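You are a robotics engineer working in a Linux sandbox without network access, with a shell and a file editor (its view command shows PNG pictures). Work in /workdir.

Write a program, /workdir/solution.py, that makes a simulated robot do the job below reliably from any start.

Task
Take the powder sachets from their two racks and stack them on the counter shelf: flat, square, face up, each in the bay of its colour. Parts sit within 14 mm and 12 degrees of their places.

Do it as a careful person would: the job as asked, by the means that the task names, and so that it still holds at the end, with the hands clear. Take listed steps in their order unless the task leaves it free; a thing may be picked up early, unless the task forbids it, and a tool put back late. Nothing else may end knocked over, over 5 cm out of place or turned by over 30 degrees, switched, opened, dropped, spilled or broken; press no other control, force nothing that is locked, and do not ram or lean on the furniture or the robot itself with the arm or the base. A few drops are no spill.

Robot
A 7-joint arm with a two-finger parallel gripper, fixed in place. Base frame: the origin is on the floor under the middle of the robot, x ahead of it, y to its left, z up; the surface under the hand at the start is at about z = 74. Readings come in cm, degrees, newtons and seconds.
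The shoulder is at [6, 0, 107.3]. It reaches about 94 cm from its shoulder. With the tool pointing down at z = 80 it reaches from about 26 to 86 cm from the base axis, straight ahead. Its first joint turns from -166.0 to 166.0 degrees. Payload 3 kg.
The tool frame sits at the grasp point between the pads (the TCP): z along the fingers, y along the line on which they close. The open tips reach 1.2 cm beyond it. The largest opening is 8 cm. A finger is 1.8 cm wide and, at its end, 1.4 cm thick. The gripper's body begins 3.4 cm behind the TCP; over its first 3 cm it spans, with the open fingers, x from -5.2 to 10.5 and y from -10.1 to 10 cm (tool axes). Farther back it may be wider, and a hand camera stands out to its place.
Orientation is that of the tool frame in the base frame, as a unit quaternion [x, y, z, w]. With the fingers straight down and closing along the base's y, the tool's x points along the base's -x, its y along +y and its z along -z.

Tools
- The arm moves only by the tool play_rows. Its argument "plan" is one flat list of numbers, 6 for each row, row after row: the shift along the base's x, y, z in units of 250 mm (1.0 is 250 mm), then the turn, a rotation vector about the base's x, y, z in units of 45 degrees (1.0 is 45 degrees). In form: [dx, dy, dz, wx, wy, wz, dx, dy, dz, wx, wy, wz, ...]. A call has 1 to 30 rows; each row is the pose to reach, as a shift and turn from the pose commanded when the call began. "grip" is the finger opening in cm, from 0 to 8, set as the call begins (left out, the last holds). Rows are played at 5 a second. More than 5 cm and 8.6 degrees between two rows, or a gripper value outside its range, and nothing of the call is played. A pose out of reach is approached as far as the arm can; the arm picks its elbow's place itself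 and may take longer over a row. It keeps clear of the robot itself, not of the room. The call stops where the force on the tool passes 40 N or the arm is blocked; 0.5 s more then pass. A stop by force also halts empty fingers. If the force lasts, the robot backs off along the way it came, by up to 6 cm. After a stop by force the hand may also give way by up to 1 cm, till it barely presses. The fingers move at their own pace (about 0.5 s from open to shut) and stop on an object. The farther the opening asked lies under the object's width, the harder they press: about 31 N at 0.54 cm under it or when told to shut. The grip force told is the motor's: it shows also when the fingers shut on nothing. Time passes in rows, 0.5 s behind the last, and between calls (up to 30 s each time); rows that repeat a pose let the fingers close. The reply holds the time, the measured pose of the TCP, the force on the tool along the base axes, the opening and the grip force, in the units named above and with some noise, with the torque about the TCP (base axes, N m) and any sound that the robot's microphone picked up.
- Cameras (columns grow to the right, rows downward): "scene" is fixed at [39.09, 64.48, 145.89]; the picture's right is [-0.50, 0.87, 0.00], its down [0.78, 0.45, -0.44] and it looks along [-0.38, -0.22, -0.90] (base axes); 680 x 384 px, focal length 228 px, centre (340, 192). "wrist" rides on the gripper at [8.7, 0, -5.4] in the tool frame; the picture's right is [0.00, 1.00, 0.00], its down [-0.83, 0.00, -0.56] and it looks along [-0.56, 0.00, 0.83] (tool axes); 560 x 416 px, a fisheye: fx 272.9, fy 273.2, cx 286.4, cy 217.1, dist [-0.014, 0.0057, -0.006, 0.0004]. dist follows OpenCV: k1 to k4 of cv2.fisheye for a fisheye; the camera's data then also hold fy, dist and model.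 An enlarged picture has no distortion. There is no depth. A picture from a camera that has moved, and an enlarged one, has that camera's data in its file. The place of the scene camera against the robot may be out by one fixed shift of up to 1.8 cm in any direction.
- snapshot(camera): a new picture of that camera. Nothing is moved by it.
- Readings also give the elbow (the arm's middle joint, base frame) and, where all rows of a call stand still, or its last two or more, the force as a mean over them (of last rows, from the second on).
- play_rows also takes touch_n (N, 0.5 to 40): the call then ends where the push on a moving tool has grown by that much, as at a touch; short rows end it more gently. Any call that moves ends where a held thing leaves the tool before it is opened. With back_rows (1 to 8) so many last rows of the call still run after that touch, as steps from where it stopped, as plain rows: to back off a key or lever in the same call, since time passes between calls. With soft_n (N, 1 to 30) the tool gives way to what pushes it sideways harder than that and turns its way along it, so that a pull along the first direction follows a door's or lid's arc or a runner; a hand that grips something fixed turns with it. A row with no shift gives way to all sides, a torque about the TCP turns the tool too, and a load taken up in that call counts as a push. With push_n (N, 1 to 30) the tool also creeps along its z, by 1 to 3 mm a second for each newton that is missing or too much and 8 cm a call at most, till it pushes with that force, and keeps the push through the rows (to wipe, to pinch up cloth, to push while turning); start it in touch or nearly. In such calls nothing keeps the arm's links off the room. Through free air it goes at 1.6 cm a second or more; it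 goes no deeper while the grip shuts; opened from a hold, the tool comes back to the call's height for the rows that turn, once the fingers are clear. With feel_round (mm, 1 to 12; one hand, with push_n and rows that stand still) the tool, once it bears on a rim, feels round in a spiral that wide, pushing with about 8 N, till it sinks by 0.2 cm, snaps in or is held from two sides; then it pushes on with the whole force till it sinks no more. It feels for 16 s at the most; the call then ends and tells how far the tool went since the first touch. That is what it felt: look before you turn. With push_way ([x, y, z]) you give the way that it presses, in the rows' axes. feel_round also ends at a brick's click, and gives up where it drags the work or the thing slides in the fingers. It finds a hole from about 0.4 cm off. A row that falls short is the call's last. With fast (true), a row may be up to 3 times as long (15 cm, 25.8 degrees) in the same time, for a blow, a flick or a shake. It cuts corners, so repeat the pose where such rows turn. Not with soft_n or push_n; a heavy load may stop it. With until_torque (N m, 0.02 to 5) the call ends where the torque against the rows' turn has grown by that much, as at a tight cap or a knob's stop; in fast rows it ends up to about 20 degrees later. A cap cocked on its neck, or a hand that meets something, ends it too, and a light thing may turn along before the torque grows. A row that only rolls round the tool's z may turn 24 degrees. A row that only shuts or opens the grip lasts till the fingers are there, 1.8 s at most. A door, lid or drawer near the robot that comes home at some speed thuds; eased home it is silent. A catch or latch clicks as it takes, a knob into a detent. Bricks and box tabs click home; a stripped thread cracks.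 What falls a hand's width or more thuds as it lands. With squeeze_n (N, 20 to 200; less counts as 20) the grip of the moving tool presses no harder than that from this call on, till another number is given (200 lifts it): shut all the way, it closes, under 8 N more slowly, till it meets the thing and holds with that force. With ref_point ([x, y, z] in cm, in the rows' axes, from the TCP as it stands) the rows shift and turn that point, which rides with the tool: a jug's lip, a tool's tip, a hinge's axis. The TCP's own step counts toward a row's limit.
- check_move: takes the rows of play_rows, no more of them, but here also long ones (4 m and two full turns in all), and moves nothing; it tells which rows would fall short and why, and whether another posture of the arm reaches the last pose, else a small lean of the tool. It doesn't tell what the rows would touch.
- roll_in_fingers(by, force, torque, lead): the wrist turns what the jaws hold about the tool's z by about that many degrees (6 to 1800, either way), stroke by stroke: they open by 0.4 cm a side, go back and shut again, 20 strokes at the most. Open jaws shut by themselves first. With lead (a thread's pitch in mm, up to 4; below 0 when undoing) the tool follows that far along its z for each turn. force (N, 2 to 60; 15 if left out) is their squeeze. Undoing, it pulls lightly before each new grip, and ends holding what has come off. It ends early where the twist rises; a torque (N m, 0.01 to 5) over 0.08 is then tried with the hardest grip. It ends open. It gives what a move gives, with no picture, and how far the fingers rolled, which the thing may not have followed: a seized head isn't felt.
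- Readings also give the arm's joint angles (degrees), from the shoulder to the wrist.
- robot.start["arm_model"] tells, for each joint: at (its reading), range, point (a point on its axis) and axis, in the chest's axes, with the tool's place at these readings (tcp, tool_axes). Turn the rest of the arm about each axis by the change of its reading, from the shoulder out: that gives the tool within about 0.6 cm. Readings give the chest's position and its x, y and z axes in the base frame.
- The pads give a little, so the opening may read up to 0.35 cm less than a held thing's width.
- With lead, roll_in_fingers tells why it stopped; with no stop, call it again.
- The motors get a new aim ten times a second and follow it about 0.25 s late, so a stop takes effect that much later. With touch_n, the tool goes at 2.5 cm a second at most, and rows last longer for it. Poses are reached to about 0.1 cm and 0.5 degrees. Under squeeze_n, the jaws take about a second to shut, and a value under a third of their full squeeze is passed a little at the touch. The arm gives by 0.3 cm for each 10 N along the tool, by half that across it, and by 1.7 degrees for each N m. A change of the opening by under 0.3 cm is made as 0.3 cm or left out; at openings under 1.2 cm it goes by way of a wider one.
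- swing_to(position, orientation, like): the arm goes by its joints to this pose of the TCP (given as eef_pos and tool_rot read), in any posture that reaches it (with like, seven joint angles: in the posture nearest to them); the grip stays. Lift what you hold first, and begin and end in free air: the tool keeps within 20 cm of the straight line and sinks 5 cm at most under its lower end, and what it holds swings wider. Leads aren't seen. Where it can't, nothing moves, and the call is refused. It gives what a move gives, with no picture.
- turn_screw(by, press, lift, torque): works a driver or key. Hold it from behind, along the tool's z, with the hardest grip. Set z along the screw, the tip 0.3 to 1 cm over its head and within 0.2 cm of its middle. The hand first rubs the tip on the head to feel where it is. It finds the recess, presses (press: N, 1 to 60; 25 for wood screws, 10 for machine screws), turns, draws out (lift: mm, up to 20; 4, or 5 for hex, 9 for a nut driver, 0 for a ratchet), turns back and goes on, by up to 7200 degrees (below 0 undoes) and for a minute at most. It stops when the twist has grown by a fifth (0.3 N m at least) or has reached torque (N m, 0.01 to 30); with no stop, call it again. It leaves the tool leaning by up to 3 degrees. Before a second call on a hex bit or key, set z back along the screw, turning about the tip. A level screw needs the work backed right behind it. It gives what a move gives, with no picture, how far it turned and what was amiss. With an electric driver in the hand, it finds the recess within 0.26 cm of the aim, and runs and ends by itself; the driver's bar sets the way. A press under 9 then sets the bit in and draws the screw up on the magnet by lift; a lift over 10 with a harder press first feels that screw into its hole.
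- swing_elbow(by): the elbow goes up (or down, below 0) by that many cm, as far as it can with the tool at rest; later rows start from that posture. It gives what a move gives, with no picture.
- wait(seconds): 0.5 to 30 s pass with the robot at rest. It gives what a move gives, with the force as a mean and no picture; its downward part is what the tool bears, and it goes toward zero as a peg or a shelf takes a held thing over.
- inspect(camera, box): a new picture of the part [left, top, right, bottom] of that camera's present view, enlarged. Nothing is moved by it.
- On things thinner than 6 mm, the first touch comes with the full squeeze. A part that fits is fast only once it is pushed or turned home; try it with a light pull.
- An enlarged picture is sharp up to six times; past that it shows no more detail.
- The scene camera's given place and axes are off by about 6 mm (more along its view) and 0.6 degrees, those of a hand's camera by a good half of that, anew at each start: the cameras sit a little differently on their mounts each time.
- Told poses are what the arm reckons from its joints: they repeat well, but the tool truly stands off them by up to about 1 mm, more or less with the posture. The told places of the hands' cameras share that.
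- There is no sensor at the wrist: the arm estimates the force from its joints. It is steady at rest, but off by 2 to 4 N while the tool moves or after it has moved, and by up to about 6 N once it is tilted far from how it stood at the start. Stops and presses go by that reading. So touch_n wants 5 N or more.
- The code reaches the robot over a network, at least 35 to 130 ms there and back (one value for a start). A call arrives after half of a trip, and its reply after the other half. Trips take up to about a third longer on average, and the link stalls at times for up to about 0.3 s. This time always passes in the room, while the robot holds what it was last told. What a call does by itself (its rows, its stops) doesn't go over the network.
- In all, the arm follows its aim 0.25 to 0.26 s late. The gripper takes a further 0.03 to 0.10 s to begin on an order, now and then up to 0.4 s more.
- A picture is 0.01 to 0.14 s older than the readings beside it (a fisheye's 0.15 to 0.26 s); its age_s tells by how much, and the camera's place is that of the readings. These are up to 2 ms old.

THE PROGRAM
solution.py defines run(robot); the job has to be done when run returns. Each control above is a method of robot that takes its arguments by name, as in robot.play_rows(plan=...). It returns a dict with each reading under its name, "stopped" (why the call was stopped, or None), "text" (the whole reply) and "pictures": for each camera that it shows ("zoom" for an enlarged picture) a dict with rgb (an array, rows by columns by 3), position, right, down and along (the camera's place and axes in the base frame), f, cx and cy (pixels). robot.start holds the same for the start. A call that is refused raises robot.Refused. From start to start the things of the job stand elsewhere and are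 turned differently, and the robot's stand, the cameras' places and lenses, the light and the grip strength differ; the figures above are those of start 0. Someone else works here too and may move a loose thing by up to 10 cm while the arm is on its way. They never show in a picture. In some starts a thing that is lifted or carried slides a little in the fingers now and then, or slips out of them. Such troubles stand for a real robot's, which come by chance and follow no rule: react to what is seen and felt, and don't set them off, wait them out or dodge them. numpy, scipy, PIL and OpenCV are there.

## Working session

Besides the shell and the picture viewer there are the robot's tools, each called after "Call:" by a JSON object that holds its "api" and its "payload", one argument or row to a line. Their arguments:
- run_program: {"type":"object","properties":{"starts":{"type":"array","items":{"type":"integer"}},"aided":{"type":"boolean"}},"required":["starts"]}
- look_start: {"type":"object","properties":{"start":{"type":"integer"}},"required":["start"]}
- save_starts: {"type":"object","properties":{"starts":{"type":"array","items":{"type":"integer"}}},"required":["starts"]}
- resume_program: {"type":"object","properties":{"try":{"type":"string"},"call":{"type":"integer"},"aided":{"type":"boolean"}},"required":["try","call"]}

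Start 0 reads:
time: 0.0
eef_pos: [6.63, 52.22, 107.19]
tool_rot: [0.0, 1.0, 0.0, 0.0]
force: [0.0, 0.0, 0.0]
torque: [0.0, 0.0, 0.0]
finger_gap: 8.0
grip_force: 0.1
joint angles: [73.5, -4.4, 15.5, 123.5, 1.4, 60.8, 88.3]
elbow: [5.4, 5.92, 139.38]
chest position: [-0.01, 0.02, 107.28]
chest axes: [[1.0, 0.0, 0.0], [0.0, 1.0, 0.0], [0.0, 0.0, 1.0]]
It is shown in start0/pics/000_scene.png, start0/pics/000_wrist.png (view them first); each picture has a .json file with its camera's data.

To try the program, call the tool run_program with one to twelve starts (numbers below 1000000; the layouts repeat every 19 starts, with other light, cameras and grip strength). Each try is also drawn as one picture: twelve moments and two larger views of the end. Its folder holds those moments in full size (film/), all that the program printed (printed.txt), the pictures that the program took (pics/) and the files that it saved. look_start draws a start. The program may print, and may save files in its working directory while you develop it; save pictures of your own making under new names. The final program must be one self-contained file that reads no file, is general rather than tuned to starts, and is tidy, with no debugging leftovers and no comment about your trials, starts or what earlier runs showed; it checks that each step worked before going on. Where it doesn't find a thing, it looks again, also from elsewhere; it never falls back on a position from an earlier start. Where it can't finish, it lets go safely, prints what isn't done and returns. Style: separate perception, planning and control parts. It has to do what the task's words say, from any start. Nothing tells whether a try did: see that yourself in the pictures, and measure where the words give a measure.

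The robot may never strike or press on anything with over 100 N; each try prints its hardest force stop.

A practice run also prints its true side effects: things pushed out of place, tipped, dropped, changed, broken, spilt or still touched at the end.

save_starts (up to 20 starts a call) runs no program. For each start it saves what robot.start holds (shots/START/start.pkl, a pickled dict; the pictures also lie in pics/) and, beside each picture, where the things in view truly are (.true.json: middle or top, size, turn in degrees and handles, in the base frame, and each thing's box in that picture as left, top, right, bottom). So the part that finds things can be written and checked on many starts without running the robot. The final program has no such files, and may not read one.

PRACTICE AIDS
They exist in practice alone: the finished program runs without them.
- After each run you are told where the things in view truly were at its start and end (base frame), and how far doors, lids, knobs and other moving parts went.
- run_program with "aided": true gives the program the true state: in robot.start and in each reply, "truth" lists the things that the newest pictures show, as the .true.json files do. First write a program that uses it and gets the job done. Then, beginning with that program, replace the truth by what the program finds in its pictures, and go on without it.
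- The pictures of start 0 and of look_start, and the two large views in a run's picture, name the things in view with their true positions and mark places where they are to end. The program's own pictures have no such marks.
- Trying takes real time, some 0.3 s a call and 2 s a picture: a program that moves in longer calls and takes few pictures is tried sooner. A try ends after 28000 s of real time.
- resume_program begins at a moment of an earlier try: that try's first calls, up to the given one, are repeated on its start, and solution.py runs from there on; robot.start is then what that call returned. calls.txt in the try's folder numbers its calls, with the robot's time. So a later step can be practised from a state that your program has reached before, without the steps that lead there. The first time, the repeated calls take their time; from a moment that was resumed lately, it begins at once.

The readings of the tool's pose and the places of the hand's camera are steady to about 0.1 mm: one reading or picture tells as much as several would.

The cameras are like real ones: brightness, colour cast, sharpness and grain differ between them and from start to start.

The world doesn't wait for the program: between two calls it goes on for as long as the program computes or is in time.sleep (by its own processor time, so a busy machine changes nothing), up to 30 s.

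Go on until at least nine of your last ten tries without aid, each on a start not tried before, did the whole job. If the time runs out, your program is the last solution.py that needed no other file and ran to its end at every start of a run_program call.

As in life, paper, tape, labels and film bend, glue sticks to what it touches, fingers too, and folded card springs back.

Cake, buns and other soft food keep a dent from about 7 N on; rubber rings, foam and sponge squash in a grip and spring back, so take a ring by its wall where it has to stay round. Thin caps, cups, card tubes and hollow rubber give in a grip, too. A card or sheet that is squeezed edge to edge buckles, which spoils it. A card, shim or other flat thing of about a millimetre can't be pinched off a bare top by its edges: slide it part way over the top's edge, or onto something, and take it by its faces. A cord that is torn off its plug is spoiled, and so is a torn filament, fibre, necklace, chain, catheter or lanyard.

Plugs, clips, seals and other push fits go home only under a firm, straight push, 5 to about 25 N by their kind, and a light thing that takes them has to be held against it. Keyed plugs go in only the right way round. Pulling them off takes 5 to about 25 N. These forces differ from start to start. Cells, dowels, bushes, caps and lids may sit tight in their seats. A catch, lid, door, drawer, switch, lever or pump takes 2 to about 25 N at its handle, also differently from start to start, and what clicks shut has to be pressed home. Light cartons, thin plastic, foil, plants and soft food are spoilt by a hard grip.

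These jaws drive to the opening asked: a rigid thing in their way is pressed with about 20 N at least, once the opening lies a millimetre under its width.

```bash
cd /workdir; ls -laR . | head -50; cat start0/pics/*.json; nproc; free -g; python3 -c "import cv2, scipy, numpy; print(cv2.__version__, scipy.__version__, numpy.__version__)"
```

```text
.:
total 16
drwxr-xr-x  4 agent agent 4096 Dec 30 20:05 .
drwxr-xr-x 22 root  root  4096 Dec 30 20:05 ..
drwxr-xr-x  2 agent agent 4096 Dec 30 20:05 pics
drwxr-xr-x  3 agent agent 4096 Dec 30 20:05 start0

./pics:
total 8
drwxr-xr-x 2 agent agent 4096 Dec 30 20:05 .
drwxr-xr-x 4 agent agent 4096 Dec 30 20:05 ..

./start0:
total 12
drwxr-xr-x 3 agent agent 4096 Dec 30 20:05 .
drwxr-xr-x 4 agent agent 4096 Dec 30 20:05 ..
drwxr-xr-x 2 agent agent 4096 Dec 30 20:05 pics

./start0/pics:
total 684
drwxr-xr-x 2 agent agent   4096 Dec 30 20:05 .
drwxr-xr-x 3 agent agent   4096 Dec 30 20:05 ..
-rw-r--r-- 1 agent agent    194 Jan  1  1970 000_scene.json
-rw-r--r-- 1 agent agent 392142 Jan  1  1970 000_scene.png
-rw-r--r-- 1 agent agent    264 Jan  1  1970 000_wrist.json
-rw-r--r-- 1 agent agent 289043 Jan  1  1970 000_wrist.png
{"position": [39.09, 64.48, 145.89], "right": [-0.4996, 0.8662, 0.0], "down": [0.778, 0.4488, -0.4397], "along": [-0.3809, -0.2197, -0.8981], "f": 227.5, "cx": 340.0, "cy": 192.0, "age_s": 0.05}{"position": [-1.9, 52.17, 112.55], "right": [-0.0022, 1.0, 0.001], "down": [0.8269, 0.0012, 0.5623], "along": [0.5623, 0.002, -0.8269], "f": 272.9, "cx": 286.4, "cy": 217.1, "fy": 273.2, "dist": [-0.014, 0.0057, -0.006, 0.0004], "model": "fisheye", "age_s": 0.24}2
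               total        used        free      shared  buff/cache   available
Mem:               3           0           3           0           0           3
Swap:              0           0           0
4.12.0 1.16.1 2.3.5
```

View /workdir/start0/pics/000_scene.png

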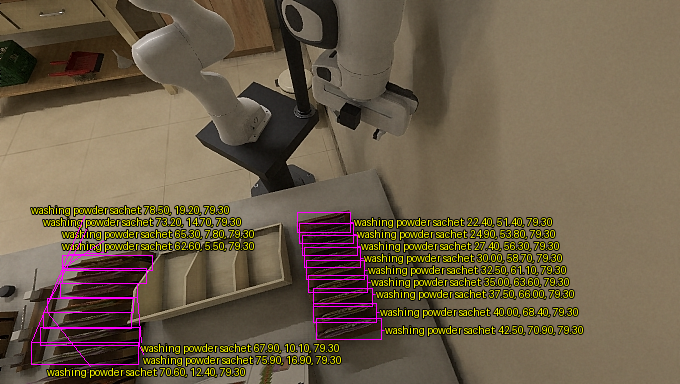

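View /workdir/start0/pics/000_wrist.png

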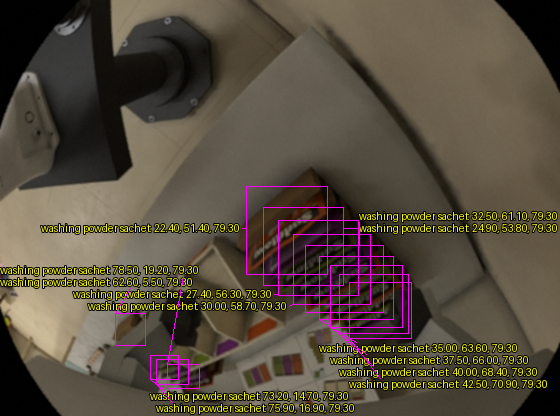

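Call:
{"api": "save_starts", "payload": {
  "starts": [0,1,2,3,4,5,6,7,8,9,10,11,12,13,14,15,16,17,18]
}}

```text
shots/0: start.pkl, pics/000_scene.true.json, pics/000_wrist.true.json
shots/1: start.pkl, pics/000_scene.true.json, pics/000_wrist.true.json
shots/2: start.pkl, pics/000_scene.true.json, pics/000_wrist.true.json
shots/3: start.pkl, pics/000_scene.true.json, pics/000_wrist.true.json
shots/4: start.pkl, pics/000_scene.true.json, pics/000_wrist.true.json
shots/5: start.pkl, pics/000_scene.true.json, pics/000_wrist.true.json
shots/6: start.pkl, pics/000_scene.true.json, pics/000_wrist.true.json
shots/7: start.pkl, pics/000_scene.true.json, pics/000_wrist.true.json
shots/8: start.pkl, pics/000_scene.true.json, pics/000_wrist.true.json
shots/9: start.pkl, pics/000_scene.true.json, pics/000_wrist.true.json
shots/10: start.pkl, pics/000_scene.true.json, pics/000_wrist.true.json
shots/11: start.pkl, pics/000_scene.true.json, pics/000_wrist.true.json
shots/12: start.pkl, pics/000_scene.true.json, pics/000_wrist.true.json
shots/13: start.pkl, pics/000_scene.true.json, pics/000_wrist.true.json
shots/14: start.pkl, pics/000_scene.true.json, pics/000_wrist.true.json
shots/15: start.pkl, pics/000_scene.true.json, pics/000_wrist.true.json
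shots/16: start.pkl, pics/000_scene.true.json, pics/000_wrist.true.json
shots/17: start.pkl, pics/000_scene.true.json, pics/000_wrist.true.json
shots/18: start.pkl, pics/000_scene.true.json, pics/000_wrist.true.json
```

```bash
cd /workdir; ls -R shots/0; cat shots/0/pics/000_scene.true.json; echo; python3 -c "
import pickle
d=pickle.load(open('shots/0/start.pkl','rb'))
for k,v in d.items():
    if k=='pictures':
        for c,p in v.items(): print(c,{a:(b if a!='rgb' else b.shape) for a,b in p.items()})
    else: print(k,v)
"
```

```text
shots/0:
pics
start.pkl

shots/0/pics:
000_scene.json
000_scene.png
000_scene.true.json
000_wrist.json
000_wrist.png
000_wrist.true.json
{"time_s": 0.0, "things": [{"name": "washing powder sachet", "centre": [22.4, 51.4, 79.3], "size": [9.6, 15.5, 1.4], "yaw": 135.0, "tilt": 90, "foot_top_z": [74.5, 84.1], "box": [297, 212, 350, 232]}, {"name": "washing powder sachet", "centre": [24.9, 53.8, 79.3], "size": [9.6, 15.5, 1.4], "yaw": 135.0, "tilt": 90, "foot_top_z": [74.5, 84.1], "box": [299, 223, 353, 243]}, {"name": "washing powder sachet", "centre": [27.4, 56.3, 79.3], "size": [9.6, 15.5, 1.4], "yaw": 135.0, "tilt": 90, "foot_top_z": [74.5, 84.1], "box": [302, 235, 357, 255]}, {"name": "washing powder sachet", "centre": [30.0, 58.7, 79.3], "size": [9.6, 15.5, 1.4], "yaw": 135.0, "tilt": 90, "foot_top_z": [74.5, 84.1], "box": [304, 247, 360, 267]}, {"name": "washing powder sachet", "centre": [32.5, 61.1, 79.3], "size": [9.6, 15.5, 1.4], "yaw": 135.0, "tilt": 90, "foot_top_z": [74.5, 84.1], "box": [306, 260, 364, 279]}, {"name": "washing powder sachet", "centre": [35.0, 63.6, 79.3], "size": [9.6, 15.5, 1.4], "yaw": 135.0, "tilt": 90, "foot_top_z": [74.5, 84.1], "box": [308, 275, 367, 292]}, {"name": "washing powder sachet", "centre": [37.5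, 66.0, 79.3], "size": [9.6, 15.5, 1.4], "yaw": 135.0, "tilt": 90, "foot_top_z": [74.5, 84.1], "box": [313, 288, 372, 306]}, {"name": "washing powder sachet", "centre": [40.0, 68.4, 79.3], "size": [9.6, 15.5, 1.4], "yaw": 135.0, "tilt": 90, "foot_top_z": [74.5, 84.1], "box": [313, 303, 376, 322]}, {"name": "washing powder sachet", "centre": [42.5, 70.9, 79.3], "size": [9.6, 15.5, 1.4], "yaw": 135.0, "tilt": 90, "foot_top_z": [74.5, 84.1], "box": [316, 318, 381, 339]}, {"name": "washing powder sachet", "centre": [62.6, 5.5, 79.3], "size": [9.6, 15.5, 1.4], "yaw": 0.0, "tilt": 90, "foot_top_z": [74.5, 84.1], "box": [62, 255, 152, 270]}, {"name": "washing powder sachet", "centre": [65.3, 7.8, 79.3], "size": [9.6, 15.5, 1.4], "yaw": 0.0, "tilt": 90, "foot_top_z": [74.5, 84.1], "box": [62, 268, 146, 283]}, {"name": "washing powder sachet", "centre": [67.9, 10.1, 79.3], "size": [9.6, 15.5, 1.4], "yaw": 0.0, "tilt": 90, "foot_top_z": [74.5, 84.1], "box": [60, 283, 137, 297]}, {"name": "washing powder sachet", "centre": [70.6, 12.4, 79.3], "size": [9.6, 15.5, 1.4], "yaw": 0.0, "tilt": 90, "foot_top_z": [74.5, 84.1], "box": [47, 298, 133, 312]}, {"name": "washing powder sachet", "centre": [73.2, 14.7, 79.3], "size": [9.6, 15.5, 1.4], "yaw": 0.0, "tilt": 90, "foot_top_z": [74.5, 84.1], "box": [43, 312, 131, 328]}, {"name": "washing powder sachet", "centre": [75.9, 16.9, 79.3], "size": [9.6, 15.5, 1.4], "yaw": 0.0, "tilt": 90, "foot_top_z": [74.5, 84.1], "box": [40, 327, 139, 345]}, {"name": "washing powder sachet", "centre": [78.5, 19.2, 79.3], "size": [9.6, 15.5, 1.4], "yaw": 0.0, "tilt": 90, "foot_top_z": [74.5, 84.1], "box": [31, 342, 138, 364]}]}
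stopped None
text time: 0.0
eef_pos: [6.63, 52.22, 107.19]
tool_rot: [0.0, 1.0, 0.0, 0.0]
force: [0.0, 0.0, 0.0]
torque: [0.0, 0.0, 0.0]
finger_gap: 8.0
grip_force: 0.1
joint angles: [73.5, -4.4, 15.5, 123.5, 1.4, 60.8, 88.3]
elbow: [5.4, 5.92, 139.38]
chest position: [-0.01, 0.02, 107.28]
chest axes: [[1.0, 0.0, 0.0], [0.0, 1.0, 0.0], [0.0, 0.0, 1.0]]
time 0.0
eef_pos [6.63, 52.22, 107.19]
tool_rot [0.0, 1.0, 0.0, 0.0]
force [0.0, 0.0, 0.0]
torque [0.0, 0.0, 0.0]
finger_gap 8.0
grip_force 0.1
joint angles [73.5, -4.4, 15.5, 123.5, 1.4, 60.8, 88.3]
elbow [5.4, 5.92, 139.38]
chest position [-0.01, 0.02, 107.28]
chest axes [[1.0, 0.0, 0.0], [0.0, 1.0, 0.0], [0.0, 0.0, 1.0]]
scene {'position': array([ 39.09,  64.48, 145.89]), 'right': array([-0.4996,  0.8662,  0.    ]), 'down': array([ 0.778 ,  0.4488, -0.4397]), 'along': array([-0.3809, -0.2197, -0.8981]), 'f': 227.5, 'cx': 340.0, 'cy': 192.0, 'age_s': 0.05, 'rgb': (384, 680, 3)}
wrist {'position': array([ -1.9 ,  52.17, 112.55]), 'right': array([-0.0022,  1.    ,  0.001 ]), 'down': array([0.8269, 0.0012, 0.5623]), 'along': array([ 0.5623,  0.002 , -0.8269]), 'f': 272.9, 'cx': 286.4, 'cy': 217.1, 'fy': 273.2, 'dist': array([-0.014 ,  0.0057, -0.006 ,  0.0004]), 'model': 'fisheye', 'age_s': 0.24, 'rgb': (416, 560, 3)}
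arm_model {'at': [73.48, -4.43, 15.53, 123.46, 1.36, 60.8, 88.31], 'range': [[-164.0, 164.0], [-99.0, 99.0], [-164.0, 164.0], [6.0, 174.0], [-164.0, 164.0], [-33.0, 179.0], [-209.0, 119.0]], 'point': [[6.0, 0.0, 0.0], [6.0, 0.0, 0.0], [5.31, -2.34, 31.51], [5.44, 5.88, 32.12], [6.35, 43.42, 20.6], [6.35, 43.42, 20.6], [6.62, 52.22, 9.9]], 'axis': [[0.0, 0.0, 1.0], [-0.9587, 0.2844, 0.0], [-0.022, -0.0741, 0.997], [-0.9996, 0.018, -0.0207], [0.0258, 0.8727, -0.4876], [-0.9996, 0.0296, 0.0], [0.0, 0.0004, -1.0]], 'slides': [False, False, False, False, False, False, False], 'tcp': [6.62, 52.22, -0.1], 'tool_axes': [[-1.0, 0.0, 0.0], [0.0, 1.0, 0.0004], [0.0, 0.0004, -1.0]]}
```

```bash
cd /workdir; cat > /tmp/m.py <<'E'
import pickle, json, numpy as np, cv2
ims=[];ws=[]
for s in range(19):
    d=pickle.load(open(f'shots/{s}/start.pkl','rb'))
    im=d['pictures']['scene']['rgb'][:,:,::-1].copy()
    cv2.putText(im,str(s),(5,25),0,1,(0,255,255),2)
    ims.append(im)
    im=d['pictures']['wrist']['rgb'][:,:,::-1].copy()
    cv2.putText(im,str(s),(5,25),0,1,(0,255,255),2)
    ws.append(im)
    t=json.load(open(f'shots/{s}/pics/000_scene.true.json'))['things']
    print(s,d['eef_pos'],d['tool_rot'],d['pictures']['scene']['position'],d['pictures']['scene']['along'],d['pictures']['scene']['f'],len(t), d['chest position'])
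    for x in t: print('    ',x['name'][-8:],x['centre'],x['size'],x['yaw'],x.get('tilt'),x.get('foot_top_z'))
ims.append(ims[0]*0);ws.append(ws[0]*0)
for k in range(0,20,6):
    a=ims[k:k+6]
    while len(a)<6:a.append(ims[0]*0)
    cv2.imwrite(f'/tmp/sc{k}.png',np.vstack([np.hstack(a[i:i+2]) for i in range(0,6,2)]))
    a=ws[k:k+6]
    while len(a)<6:a.append(ws[0]*0)
    cv2.imwrite(f'/tmp/wr{k}.png',np.vstack([np.hstack(a[i:i+3]) for i in range(0,6,3)]))
E
python3 /tmp/m.py > /tmp/o.txt; grep -v '^    ' /tmp/o.txt; head -90 /tmp/o.txt | tail -72
```

```text
0 [6.63, 52.22, 107.19] [0.0, 1.0, 0.0, 0.0] [ 39.09  64.48 145.89] [-0.3809 -0.2197 -0.8981] 227.5 16 [-0.01, 0.02, 107.28]
1 [21.78, 37.11, 108.81] [0.0, 1.0, 0.0, 0.0] [ 22.44  49.27 145.79] [ 0.1828 -0.306  -0.9343] 205.9 16 [-0.0, -0.01, 107.31]
2 [39.23, 2.02, 110.41] [-0.002, 1.0, 0.002, -0.002] [ 40.47  49.28 145.8 ] [ 0.1949 -0.2983 -0.9344] 214.1 16 [0.03, 0.0, 107.3]
3 [17.16, 47.65, 104.77] [0.001, 1.0, 0.0, 0.0] [ 39.22  64.41 145.85] [-0.3233 -0.2503 -0.9126] 300.8 16 [-0.0, 0.01, 107.31]
4 [29.59, 42.02, 105.06] [0.0, 1.0, 0.001, 0.001] [ 40.44 -48.51 146.22] [ 0.1878  0.6252 -0.7576] 315.7 16 [-0.0, -0.0, 107.29]
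5 [-0.39, 47.68, 102.74] [0.0, 1.0, 0.0, 0.0] [ 39.27  49.97 145.76] [-0.3084 -0.0107 -0.9512] 205.9 16 [-0.01, 0.01, 107.31]
6 [41.2, 25.61, 102.79] [0.0, 1.0, 0.0, 0.0] [ 39.93  49.6  129.67] [-0.0329 -0.1667 -0.9855] 205.9 16 [0.01, 0.0, 107.29]
7 [32.05, 45.91, 109.94] [0.0, 1.0, 0.0, 0.0] [ 40.46  64.48 145.74] [ 0.195  -0.2181 -0.9563] 290.0 16 [-0.0, -0.01, 107.31]
8 [38.54, 20.65, 108.69] [-0.002, 1.0, 0.0, 0.001] [ 39.21  49.54 145.82] [-0.3289 -0.1925 -0.9246] 231.5 16 [-0.0, 0.0, 107.31]
9 [21.41, 48.63, 103.69] [0.0, 1.0, 0.0, 0.0] [ 40.27  49.83 145.66] [ 0.1124 -0.0706 -0.9912] 218.5 16 [-0.01, 0.0, 107.3]
10 [7.37, 38.15, 101.39] [0.0, 1.0, 0.001, -0.001] [ 39.84  49.15 145.8 ] [-0.0664 -0.3575 -0.9315] 205.9 16 [-0.01, -0.01, 107.3]
11 [42.99, 10.55, 107.6] [0.0, 1.0, 0.0, 0.0] [  6.11 -48.16 147.01] [ 0.4668  0.7743 -0.4273] 305.8 16 [0.01, -0.01, 107.29]
12 [26.44, 47.02, 101.69] [0.0, 1.0, 0.0, 0.0] [ 40.35  49.38 145.75] [ 0.1461 -0.2605 -0.9544] 257.4 16 [0.0, 0.02, 107.3]
13 [-3.54, 45.27, 109.18] [-0.001, 1.0, 0.0, 0.001] [ 39.05  64.09 130.04] [-0.4012 -0.3838 -0.8317] 205.9 16 [-0.0, -0.0, 107.3]
14 [40.48, 22.98, 103.59] [0.0, 1.0, 0.0, 0.0] [ 40.19  49.68 145.67] [ 0.0772 -0.1356 -0.9877] 268.2 16 [-0.02, 0.01, 107.3]
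15 [46.51, 8.82, 107.52] [0.0, 1.0, 0.0, 0.0] [ 39.91  49.42 145.72] [-0.0354 -0.2414 -0.9698] 207.0 16 [0.0, -0.01, 107.31]
16 [11.3, 37.7, 103.57] [0.0, 1.0, 0.001, 0.0] [ 39.73  64.28 129.77] [-0.1152 -0.3028 -0.9461] 205.9 16 [-0.02, 0.0, 107.29]
17 [40.49, 26.83, 103.38] [-0.001, 1.0, 0.0, 0.002] [ 39.49  49.34 145.79] [-0.2162 -0.2772 -0.9362] 313.7 16 [-0.02, -0.01, 107.31]
18 [30.97, 46.65, 108.7] [0.0, 1.0, 0.001, 0.0] [ 40.5   64.59 145.72] [ 0.2066 -0.1733 -0.963 ] 258.8 16 [0.0, 0.0, 107.3]
     r sachet [0.5, 47.7, 79.3] [9.6, 15.5, 1.4] -45.0 90 [74.5, 84.1]
     r sachet [2.9, 50.3, 79.3] [9.6, 15.5, 1.4] -45.0 90 [74.5, 84.1]
     r sachet [5.3, 52.8, 79.3] [9.6, 15.5, 1.4] -45.0 90 [74.5, 84.1]
     r sachet [7.7, 55.3, 79.3] [9.6, 15.5, 1.4] -45.0 90 [74.5, 84.1]
     r sachet [10.1, 57.8, 79.3] [9.6, 15.5, 1.4] -45.0 90 [74.5, 84.1]
     r sachet [12.6, 60.4, 79.3] [9.6, 15.5, 1.4] -45.0 90 [74.5, 84.1]
     r sachet [15.0, 62.9, 79.3] [9.6, 15.5, 1.4] -45.0 90 [74.5, 84.1]
     r sachet [17.4, 65.4, 79.3] [9.6, 15.5, 1.4] -45.0 90 [74.5, 84.1]
     r sachet [19.8, 67.9, 79.3] [9.6, 15.5, 1.4] -45.0 90 [74.5, 84.1]
     r sachet [53.3, 12.8, 79.3] [9.6, 15.5, 1.4] 0.0 90 [74.5, 84.1]
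     r sachet [55.6, 15.4, 79.3] [9.6, 15.5, 1.4] 0.0 90 [74.5, 84.1]
     r sachet [57.9, 18.0, 79.3] [9.6, 15.5, 1.4] 0.0 90 [74.5, 84.1]
     r sachet [60.3, 20.6, 79.3] [9.6, 15.5, 1.4] 0.0 90 [74.5, 84.1]
     r sachet [62.6, 23.2, 79.3] [9.6, 15.5, 1.4] 0.0 90 [74.5, 84.1]
     r sachet [64.9, 25.8, 79.3] [9.6, 15.5, 1.4] 0.0 90 [74.5, 84.1]
     r sachet [67.3, 28.4, 79.3] [9.6, 15.5, 1.4] 0.0 90 [74.5, 84.1]
2 [39.23, 2.02, 110.41] [-0.002, 1.0, 0.002, -0.002] [ 40.47  49.28 145.8 ] [ 0.1949 -0.2983 -0.9344] 214.1 16 [0.03, 0.0, 107.3]
     r sachet [14.2, 49.4, 79.3] [9.6, 15.5, 1.4] -45.0 90 [74.5, 84.1]
     r sachet [17.1, 51.4, 79.3] [9.6, 15.5, 1.4] -45.0 90 [74.5, 84.1]
     r sachet [20.0, 53.4, 79.3] [9.6, 15.5, 1.4] -45.0 90 [74.5, 84.1]
     r sachet [22.8, 55.4, 79.3] [9.6, 15.5, 1.4] -45.0 90 [74.5, 84.1]
     r sachet [25.7, 57.4, 79.3] [9.6, 15.5, 1.4] -45.0 90 [74.5, 84.1]
     r sachet [28.6, 59.4, 79.3] [9.6, 15.5, 1.4] -45.0 90 [74.5, 84.1]
     r sachet [31.4, 61.4, 79.3] [9.6, 15.5, 1.4] -45.0 90 [74.5, 84.1]
     r sachet [34.3, 63.4, 79.3] [9.6, 15.5, 1.4] -45.0 90 [74.5, 84.1]
     r sachet [37.2, 65.4, 79.3] [9.6, 15.5, 1.4] -45.0 90 [74.5, 84.1]
     r sachet [64.4, 0.6, 79.3] [9.6, 15.5, 1.4] 0.0 90 [74.5, 84.1]
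     r sachet [66.7, 3.3, 79.3] [9.6, 15.5, 1.4] 0.0 90 [74.5, 84.1]
     r sachet [68.9, 5.9, 79.3] [9.6, 15.5, 1.4] 0.0 90 [74.5, 84.1]
     r sachet [71.2, 8.6, 79.3] [9.6, 15.5, 1.4] 0.0 90 [74.5, 84.1]
     r sachet [73.5, 11.3, 79.3] [9.6, 15.5, 1.4] 0.0 90 [74.5, 84.1]
     r sachet [75.7, 13.9, 79.3] [9.6, 15.5, 1.4] 0.0 90 [74.5, 84.1]
     r sachet [78.0, 16.6, 79.3] [9.6, 15.5, 1.4] 0.0 90 [74.5, 84.1]
3 [17.16, 47.65, 104.77] [0.001, 1.0, 0.0, 0.0] [ 39.22  64.41 145.85] [-0.3233 -0.2503 -0.9126] 300.8 16 [-0.0, 0.01, 107.31]
     r sachet [4.7, 50.7, 79.3] [9.6, 15.5, 1.4] 135.0 90 [74.5, 84.1]
     r sachet [6.4, 53.7, 79.3] [9.6, 15.5, 1.4] 135.0 90 [74.5, 84.1]
     r sachet [8.2, 56.7, 79.3] [9.6, 15.5, 1.4] 135.0 90 [74.5, 84.1]
     r sachet [9.9, 59.8, 79.3] [9.6, 15.5, 1.4] 135.0 90 [74.5, 84.1]
     r sachet [11.7, 62.8, 79.3] [9.6, 15.5, 1.4] 135.0 90 [74.5, 84.1]
     r sachet [13.4, 65.9, 79.3] [9.6, 15.5, 1.4] 135.0 90 [74.5, 84.1]
     r sachet [15.1, 68.9, 79.3] [9.6, 15.5, 1.4] 135.0 90 [74.5, 84.1]
     r sachet [16.9, 71.9, 79.3] [9.6, 15.5, 1.4] 135.0 90 [74.5, 84.1]
     r sachet [18.6, 75.0, 79.3] [9.6, 15.5, 1.4] 135.0 90 [74.5, 84.1]
     r sachet [48.8, 3.2, 79.3] [9.6, 15.5, 1.4] 135.0 90 [74.5, 84.1]
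     r sachet [51.1, 5.8, 79.3] [9.6, 15.5, 1.4] 135.0 90 [74.5, 84.1]
     r sachet [53.4, 8.4, 79.3] [9.6, 15.5, 1.4] 135.0 90 [74.5, 84.1]
     r sachet [55.7, 11.0, 79.3] [9.6, 15.5, 1.4] 135.0 90 [74.5, 84.1]
     r sachet [58.1, 13.6, 79.3] [9.6, 15.5, 1.4] 135.0 90 [74.5, 84.1]
     r sachet [60.4, 16.2, 79.3] [9.6, 15.5, 1.4] 135.0 90 [74.5, 84.1]
     r sachet [62.7, 18.8, 79.3] [9.6, 15.5, 1.4] 135.0 90 [74.5, 84.1]
4 [29.59, 42.02, 105.06] [0.0, 1.0, 0.001, 0.001] [ 40.44 -48.51 146.22] [ 0.1878  0.6252 -0.7576] 315.7 16 [-0.0, -0.0, 107.29]
     r sachet [35.9, 40.2, 79.3] [9.6, 15.5, 1.4] -90.0 90 [74.5, 84.1]
     r sachet [39.4, 39.7, 79.3] [9.6, 15.5, 1.4] -90.0 90 [74.5, 84.1]
     r sachet [42.8, 39.3, 79.3] [9.6, 15.5, 1.4] -90.0 90 [74.5, 84.1]
     r sachet [46.3, 38.9, 79.3] [9.6, 15.5, 1.4] -90.0 90 [74.5, 84.1]
     r sachet [49.8, 38.5, 79.3] [9.6, 15.5, 1.4] -90.0 90 [74.5, 84.1]
     r sachet [53.3, 38.0, 79.3] [9.6, 15.5, 1.4] -90.0 90 [74.5, 84.1]
     r sachet [56.7, 37.6, 79.3] [9.6, 15.5, 1.4] -90.0 90 [74.5, 84.1]
     r sachet [60.2, 37.2, 79.3] [9.6, 15.5, 1.4] -90.0 90 [74.5, 84.1]
     r sachet [63.7, 36.7, 79.3] [9.6, 15.5, 1.4] -90.0 90 [74.5, 84.1]
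     r sachet [37.6, -25.3, 79.3] [9.6, 15.5, 1.4] 0.0 90 [74.5, 84.1]
     r sachet [41.0, -26.2, 79.3] [9.6, 15.5, 1.4] 0.0 90 [74.5, 84.1]
     r sachet [44.4, -27.1, 79.3] [9.6, 15.5, 1.4] 0.0 90 [74.5, 84.1]
     r sachet [47.7, -28.0, 79.3] [9.6, 15.5, 1.4] 0.0 90 [74.5, 84.1]
     r sachet [51.1, -28.9, 79.3] [9.6, 15.5, 1.4] 0.0 90 [74.5, 84.1]
     r sachet [54.5, -29.8, 79.3] [9.6, 15.5, 1.4] 0.0 90 [74.5, 84.1]
     r sachet [57.9, -30.7, 79.3] [9.6, 15.5, 1.4] 0.0 90 [74.5, 84.1]
5 [-0.39, 47.68, 102.74] [0.0, 1.0, 0.0, 0.0] [ 39.27  49.97 145.76] [-0.3084 -0.0107 -0.9512] 205.9 16 [-0.01, 0.01, 107.31]
     r sachet [20.2, 61.3, 79.3] [9.6, 15.5, 1.4] 0.0 90 [74.5, 84.1]
     r sachet [22.5, 63.9, 79.3] [9.6, 15.5, 1.4] 0.0 90 [74.5, 84.1]
     r sachet [24.9, 66.5, 79.3] [9.6, 15.5, 1.4] 0.0 90 [74.5, 84.1]
     r sachet [27.3, 69.0, 79.3] [9.6, 15.5, 1.4] 0.0 90 [74.5, 84.1]
```

View /tmp/sc0.png

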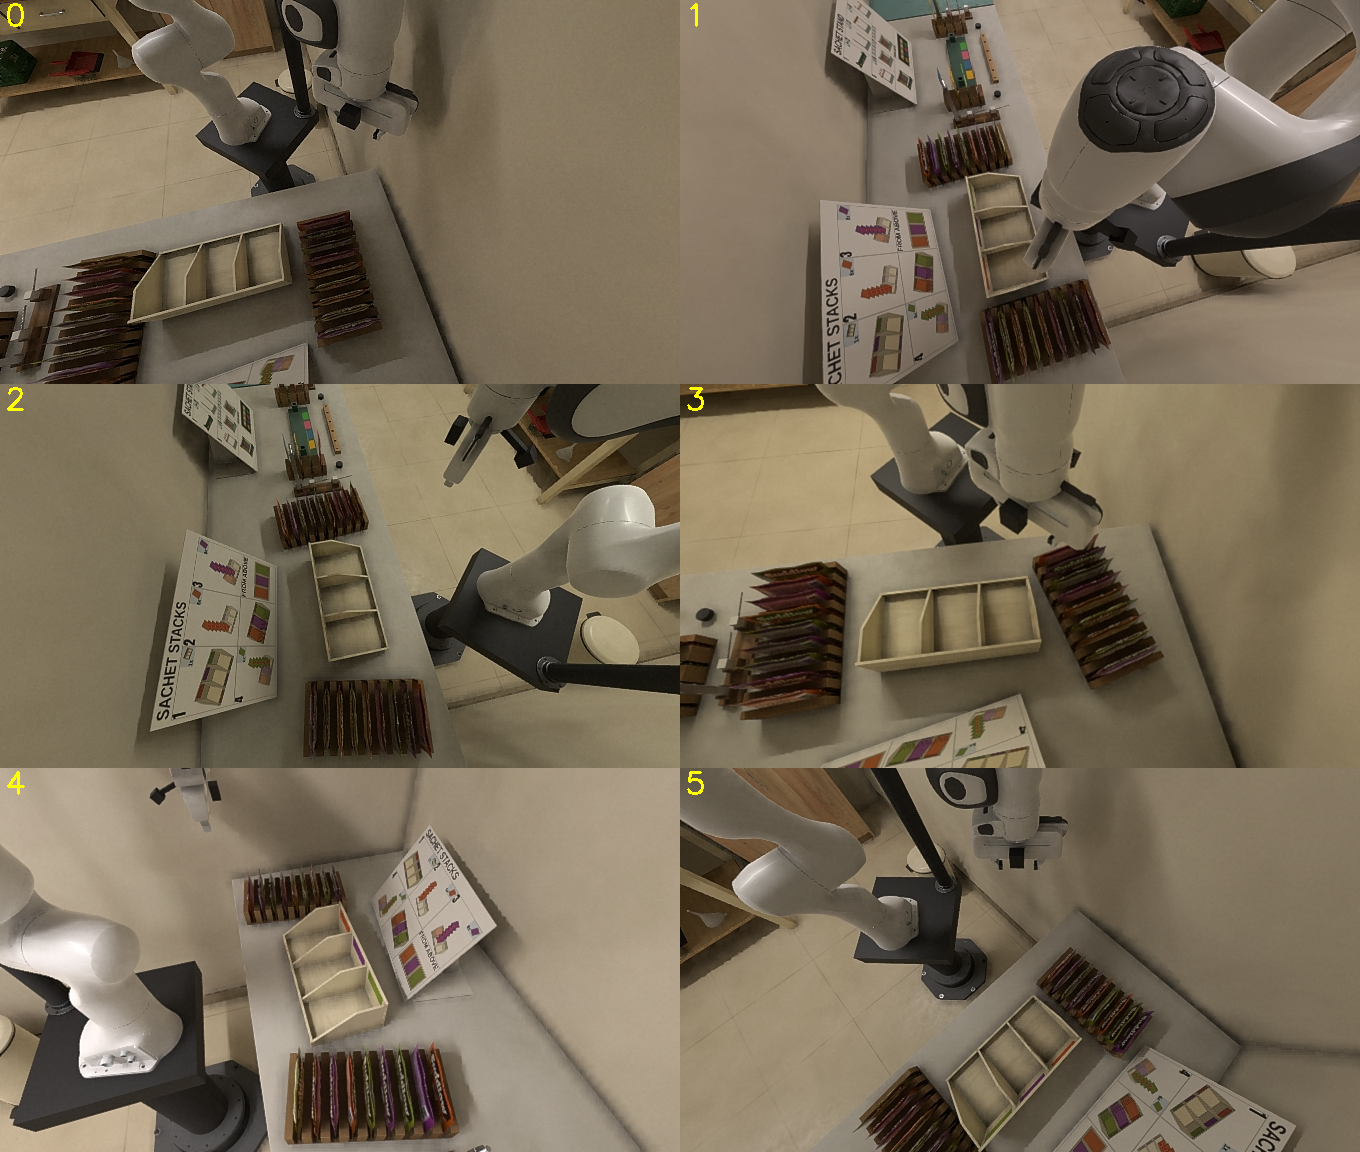

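View /tmp/sc6.png

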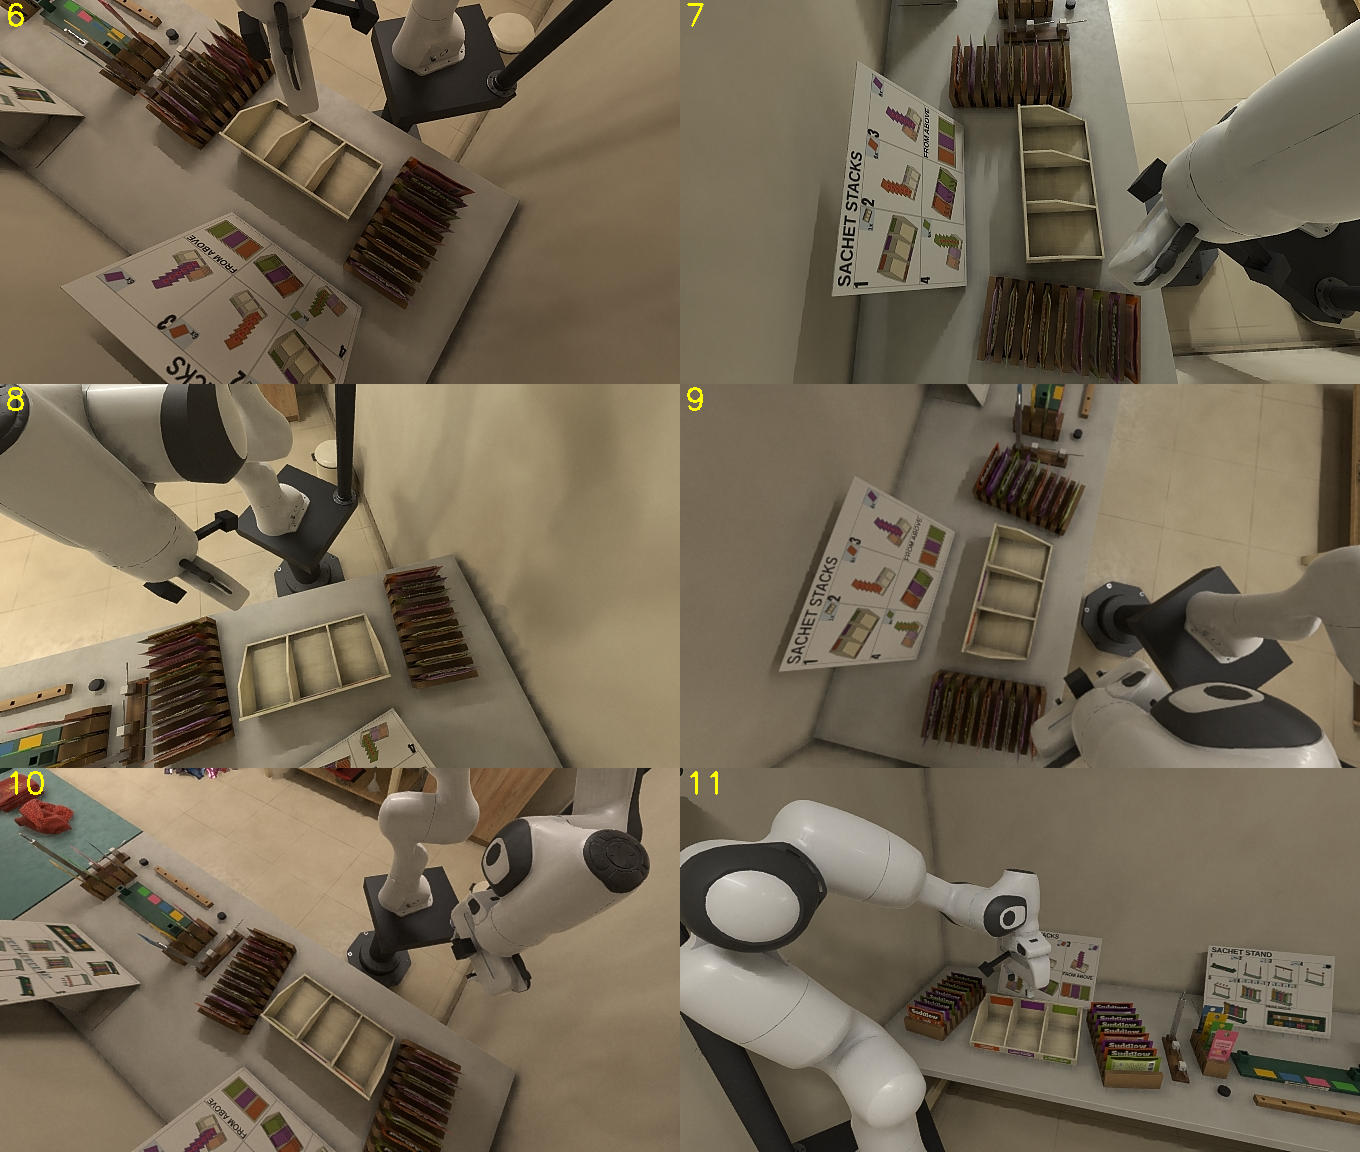

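View /tmp/sc12.png

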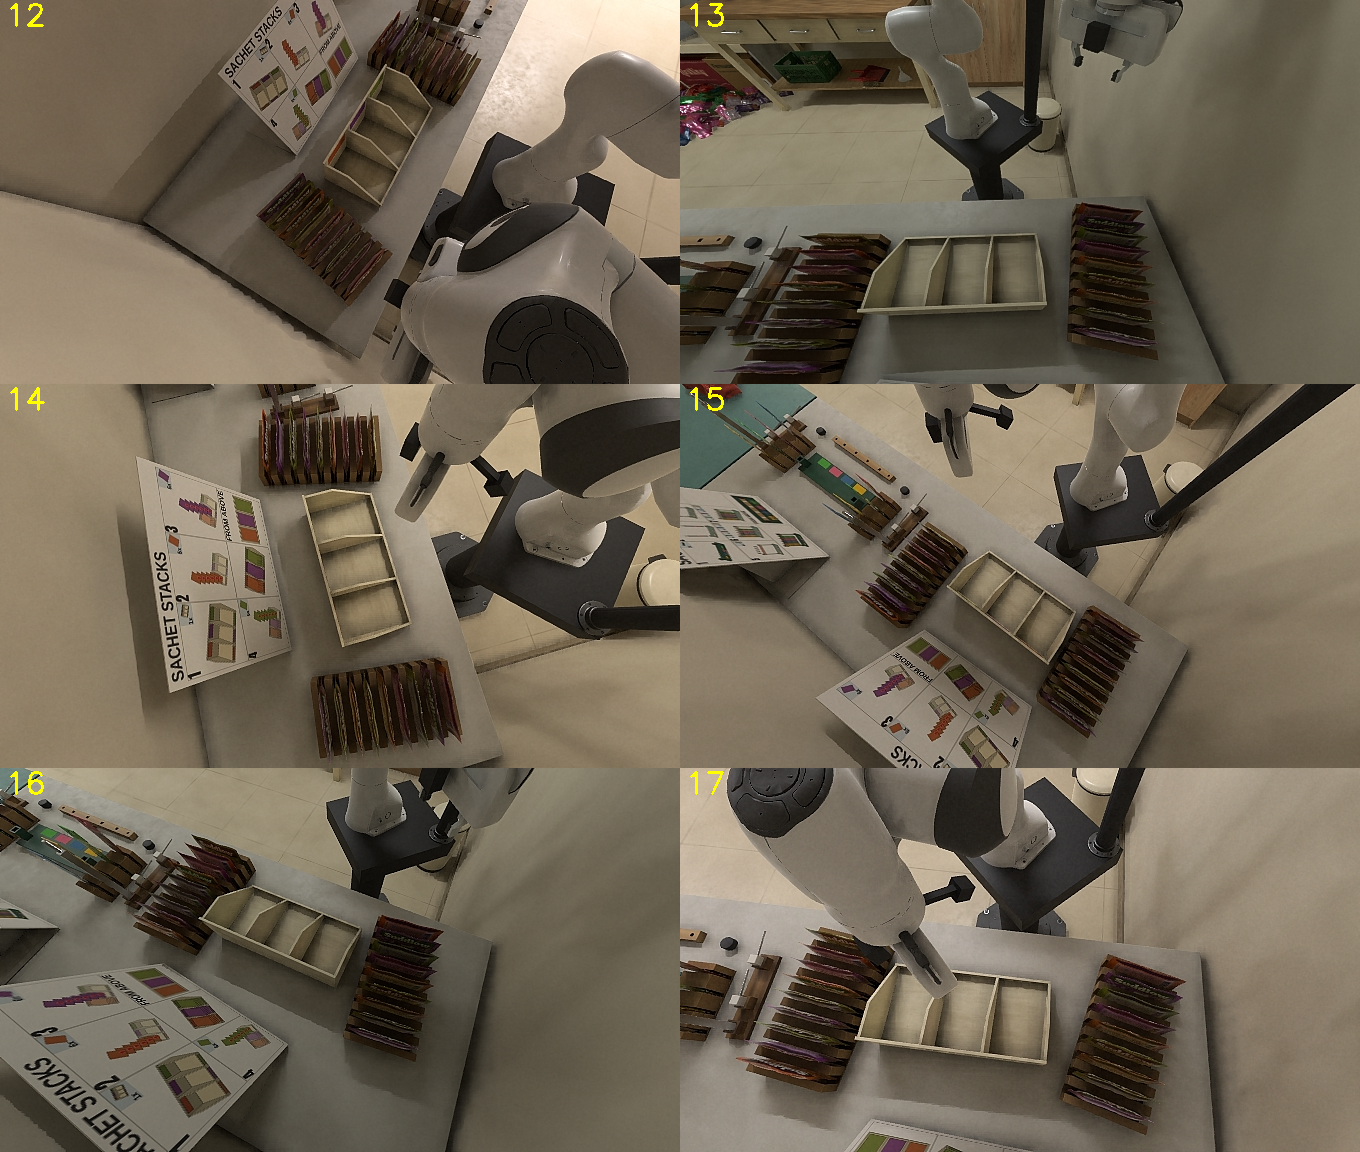

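View /tmp/wr0.png

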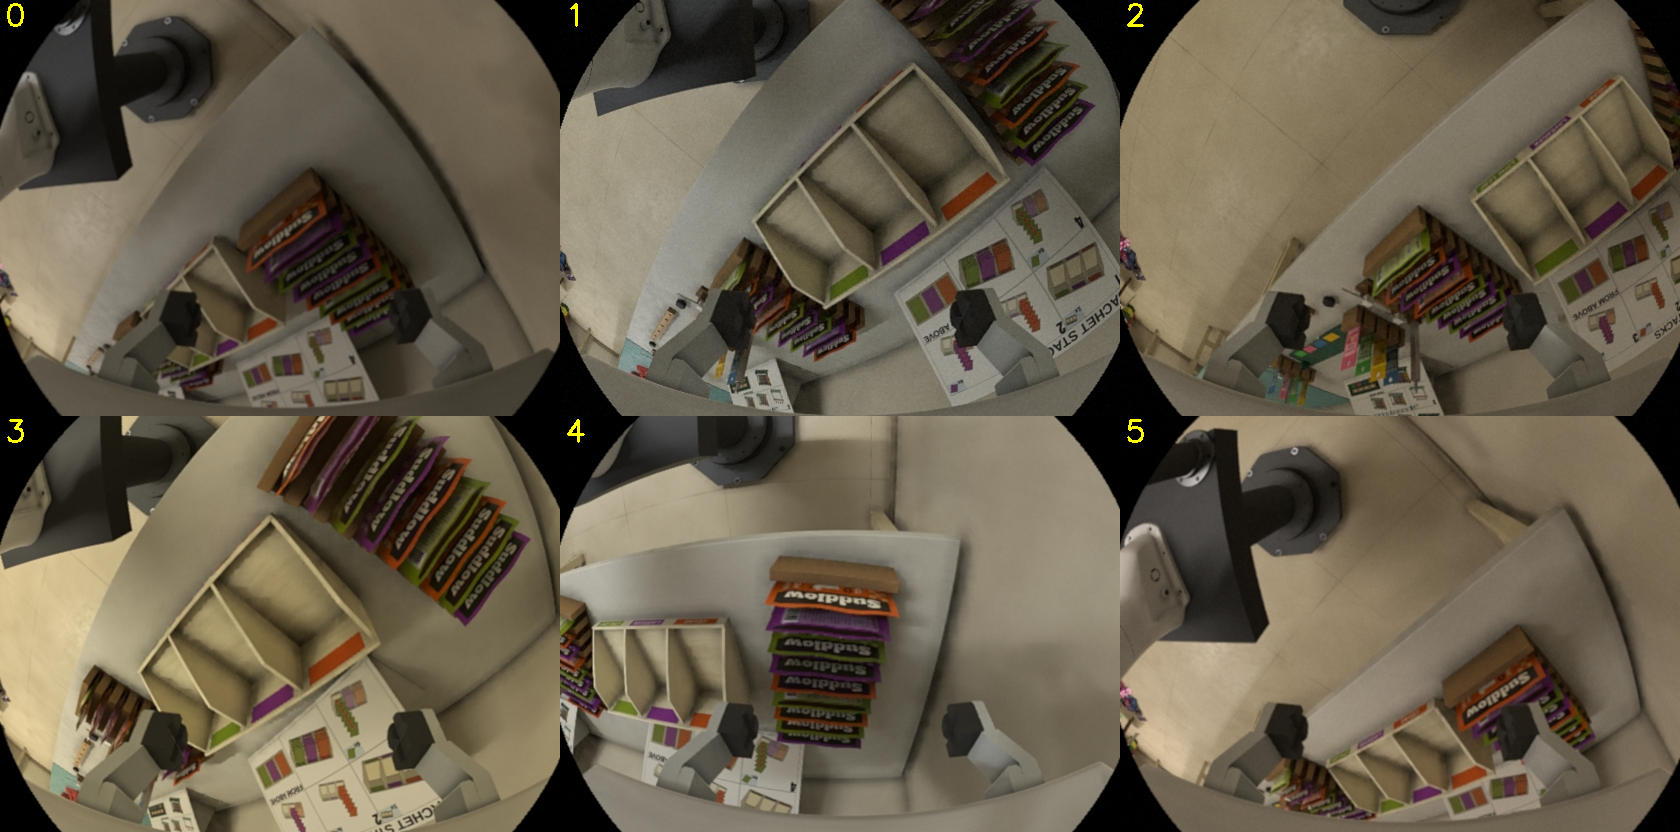

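Call:
{"api": "look_start", "payload": {
  "start": 4
}}

```text
time: 0.0
eef_pos: [29.59, 42.02, 105.06]
tool_rot: [0.0, 1.0, 0.001, 0.001]
force: [0.0, 0.0, 0.0]
torque: [0.0, 0.0, 0.0]
finger_gap: 8.0
grip_force: 0.1
joint angles: [60.0, -9.9, 0.7, 133.1, 0.1, 56.7, 60.6]
elbow: [7.27, 2.4, 139.81]
chest position: [-0.0, -0.0, 107.29]
chest axes: [[1.0, 0.0, 0.0], [0.0, 1.0, 0.0], [0.0, 0.0, 1.0]]
pictures: runs/002_start4/pics/000_scene.png, runs/002_start4/pics/000_wrist.png
```

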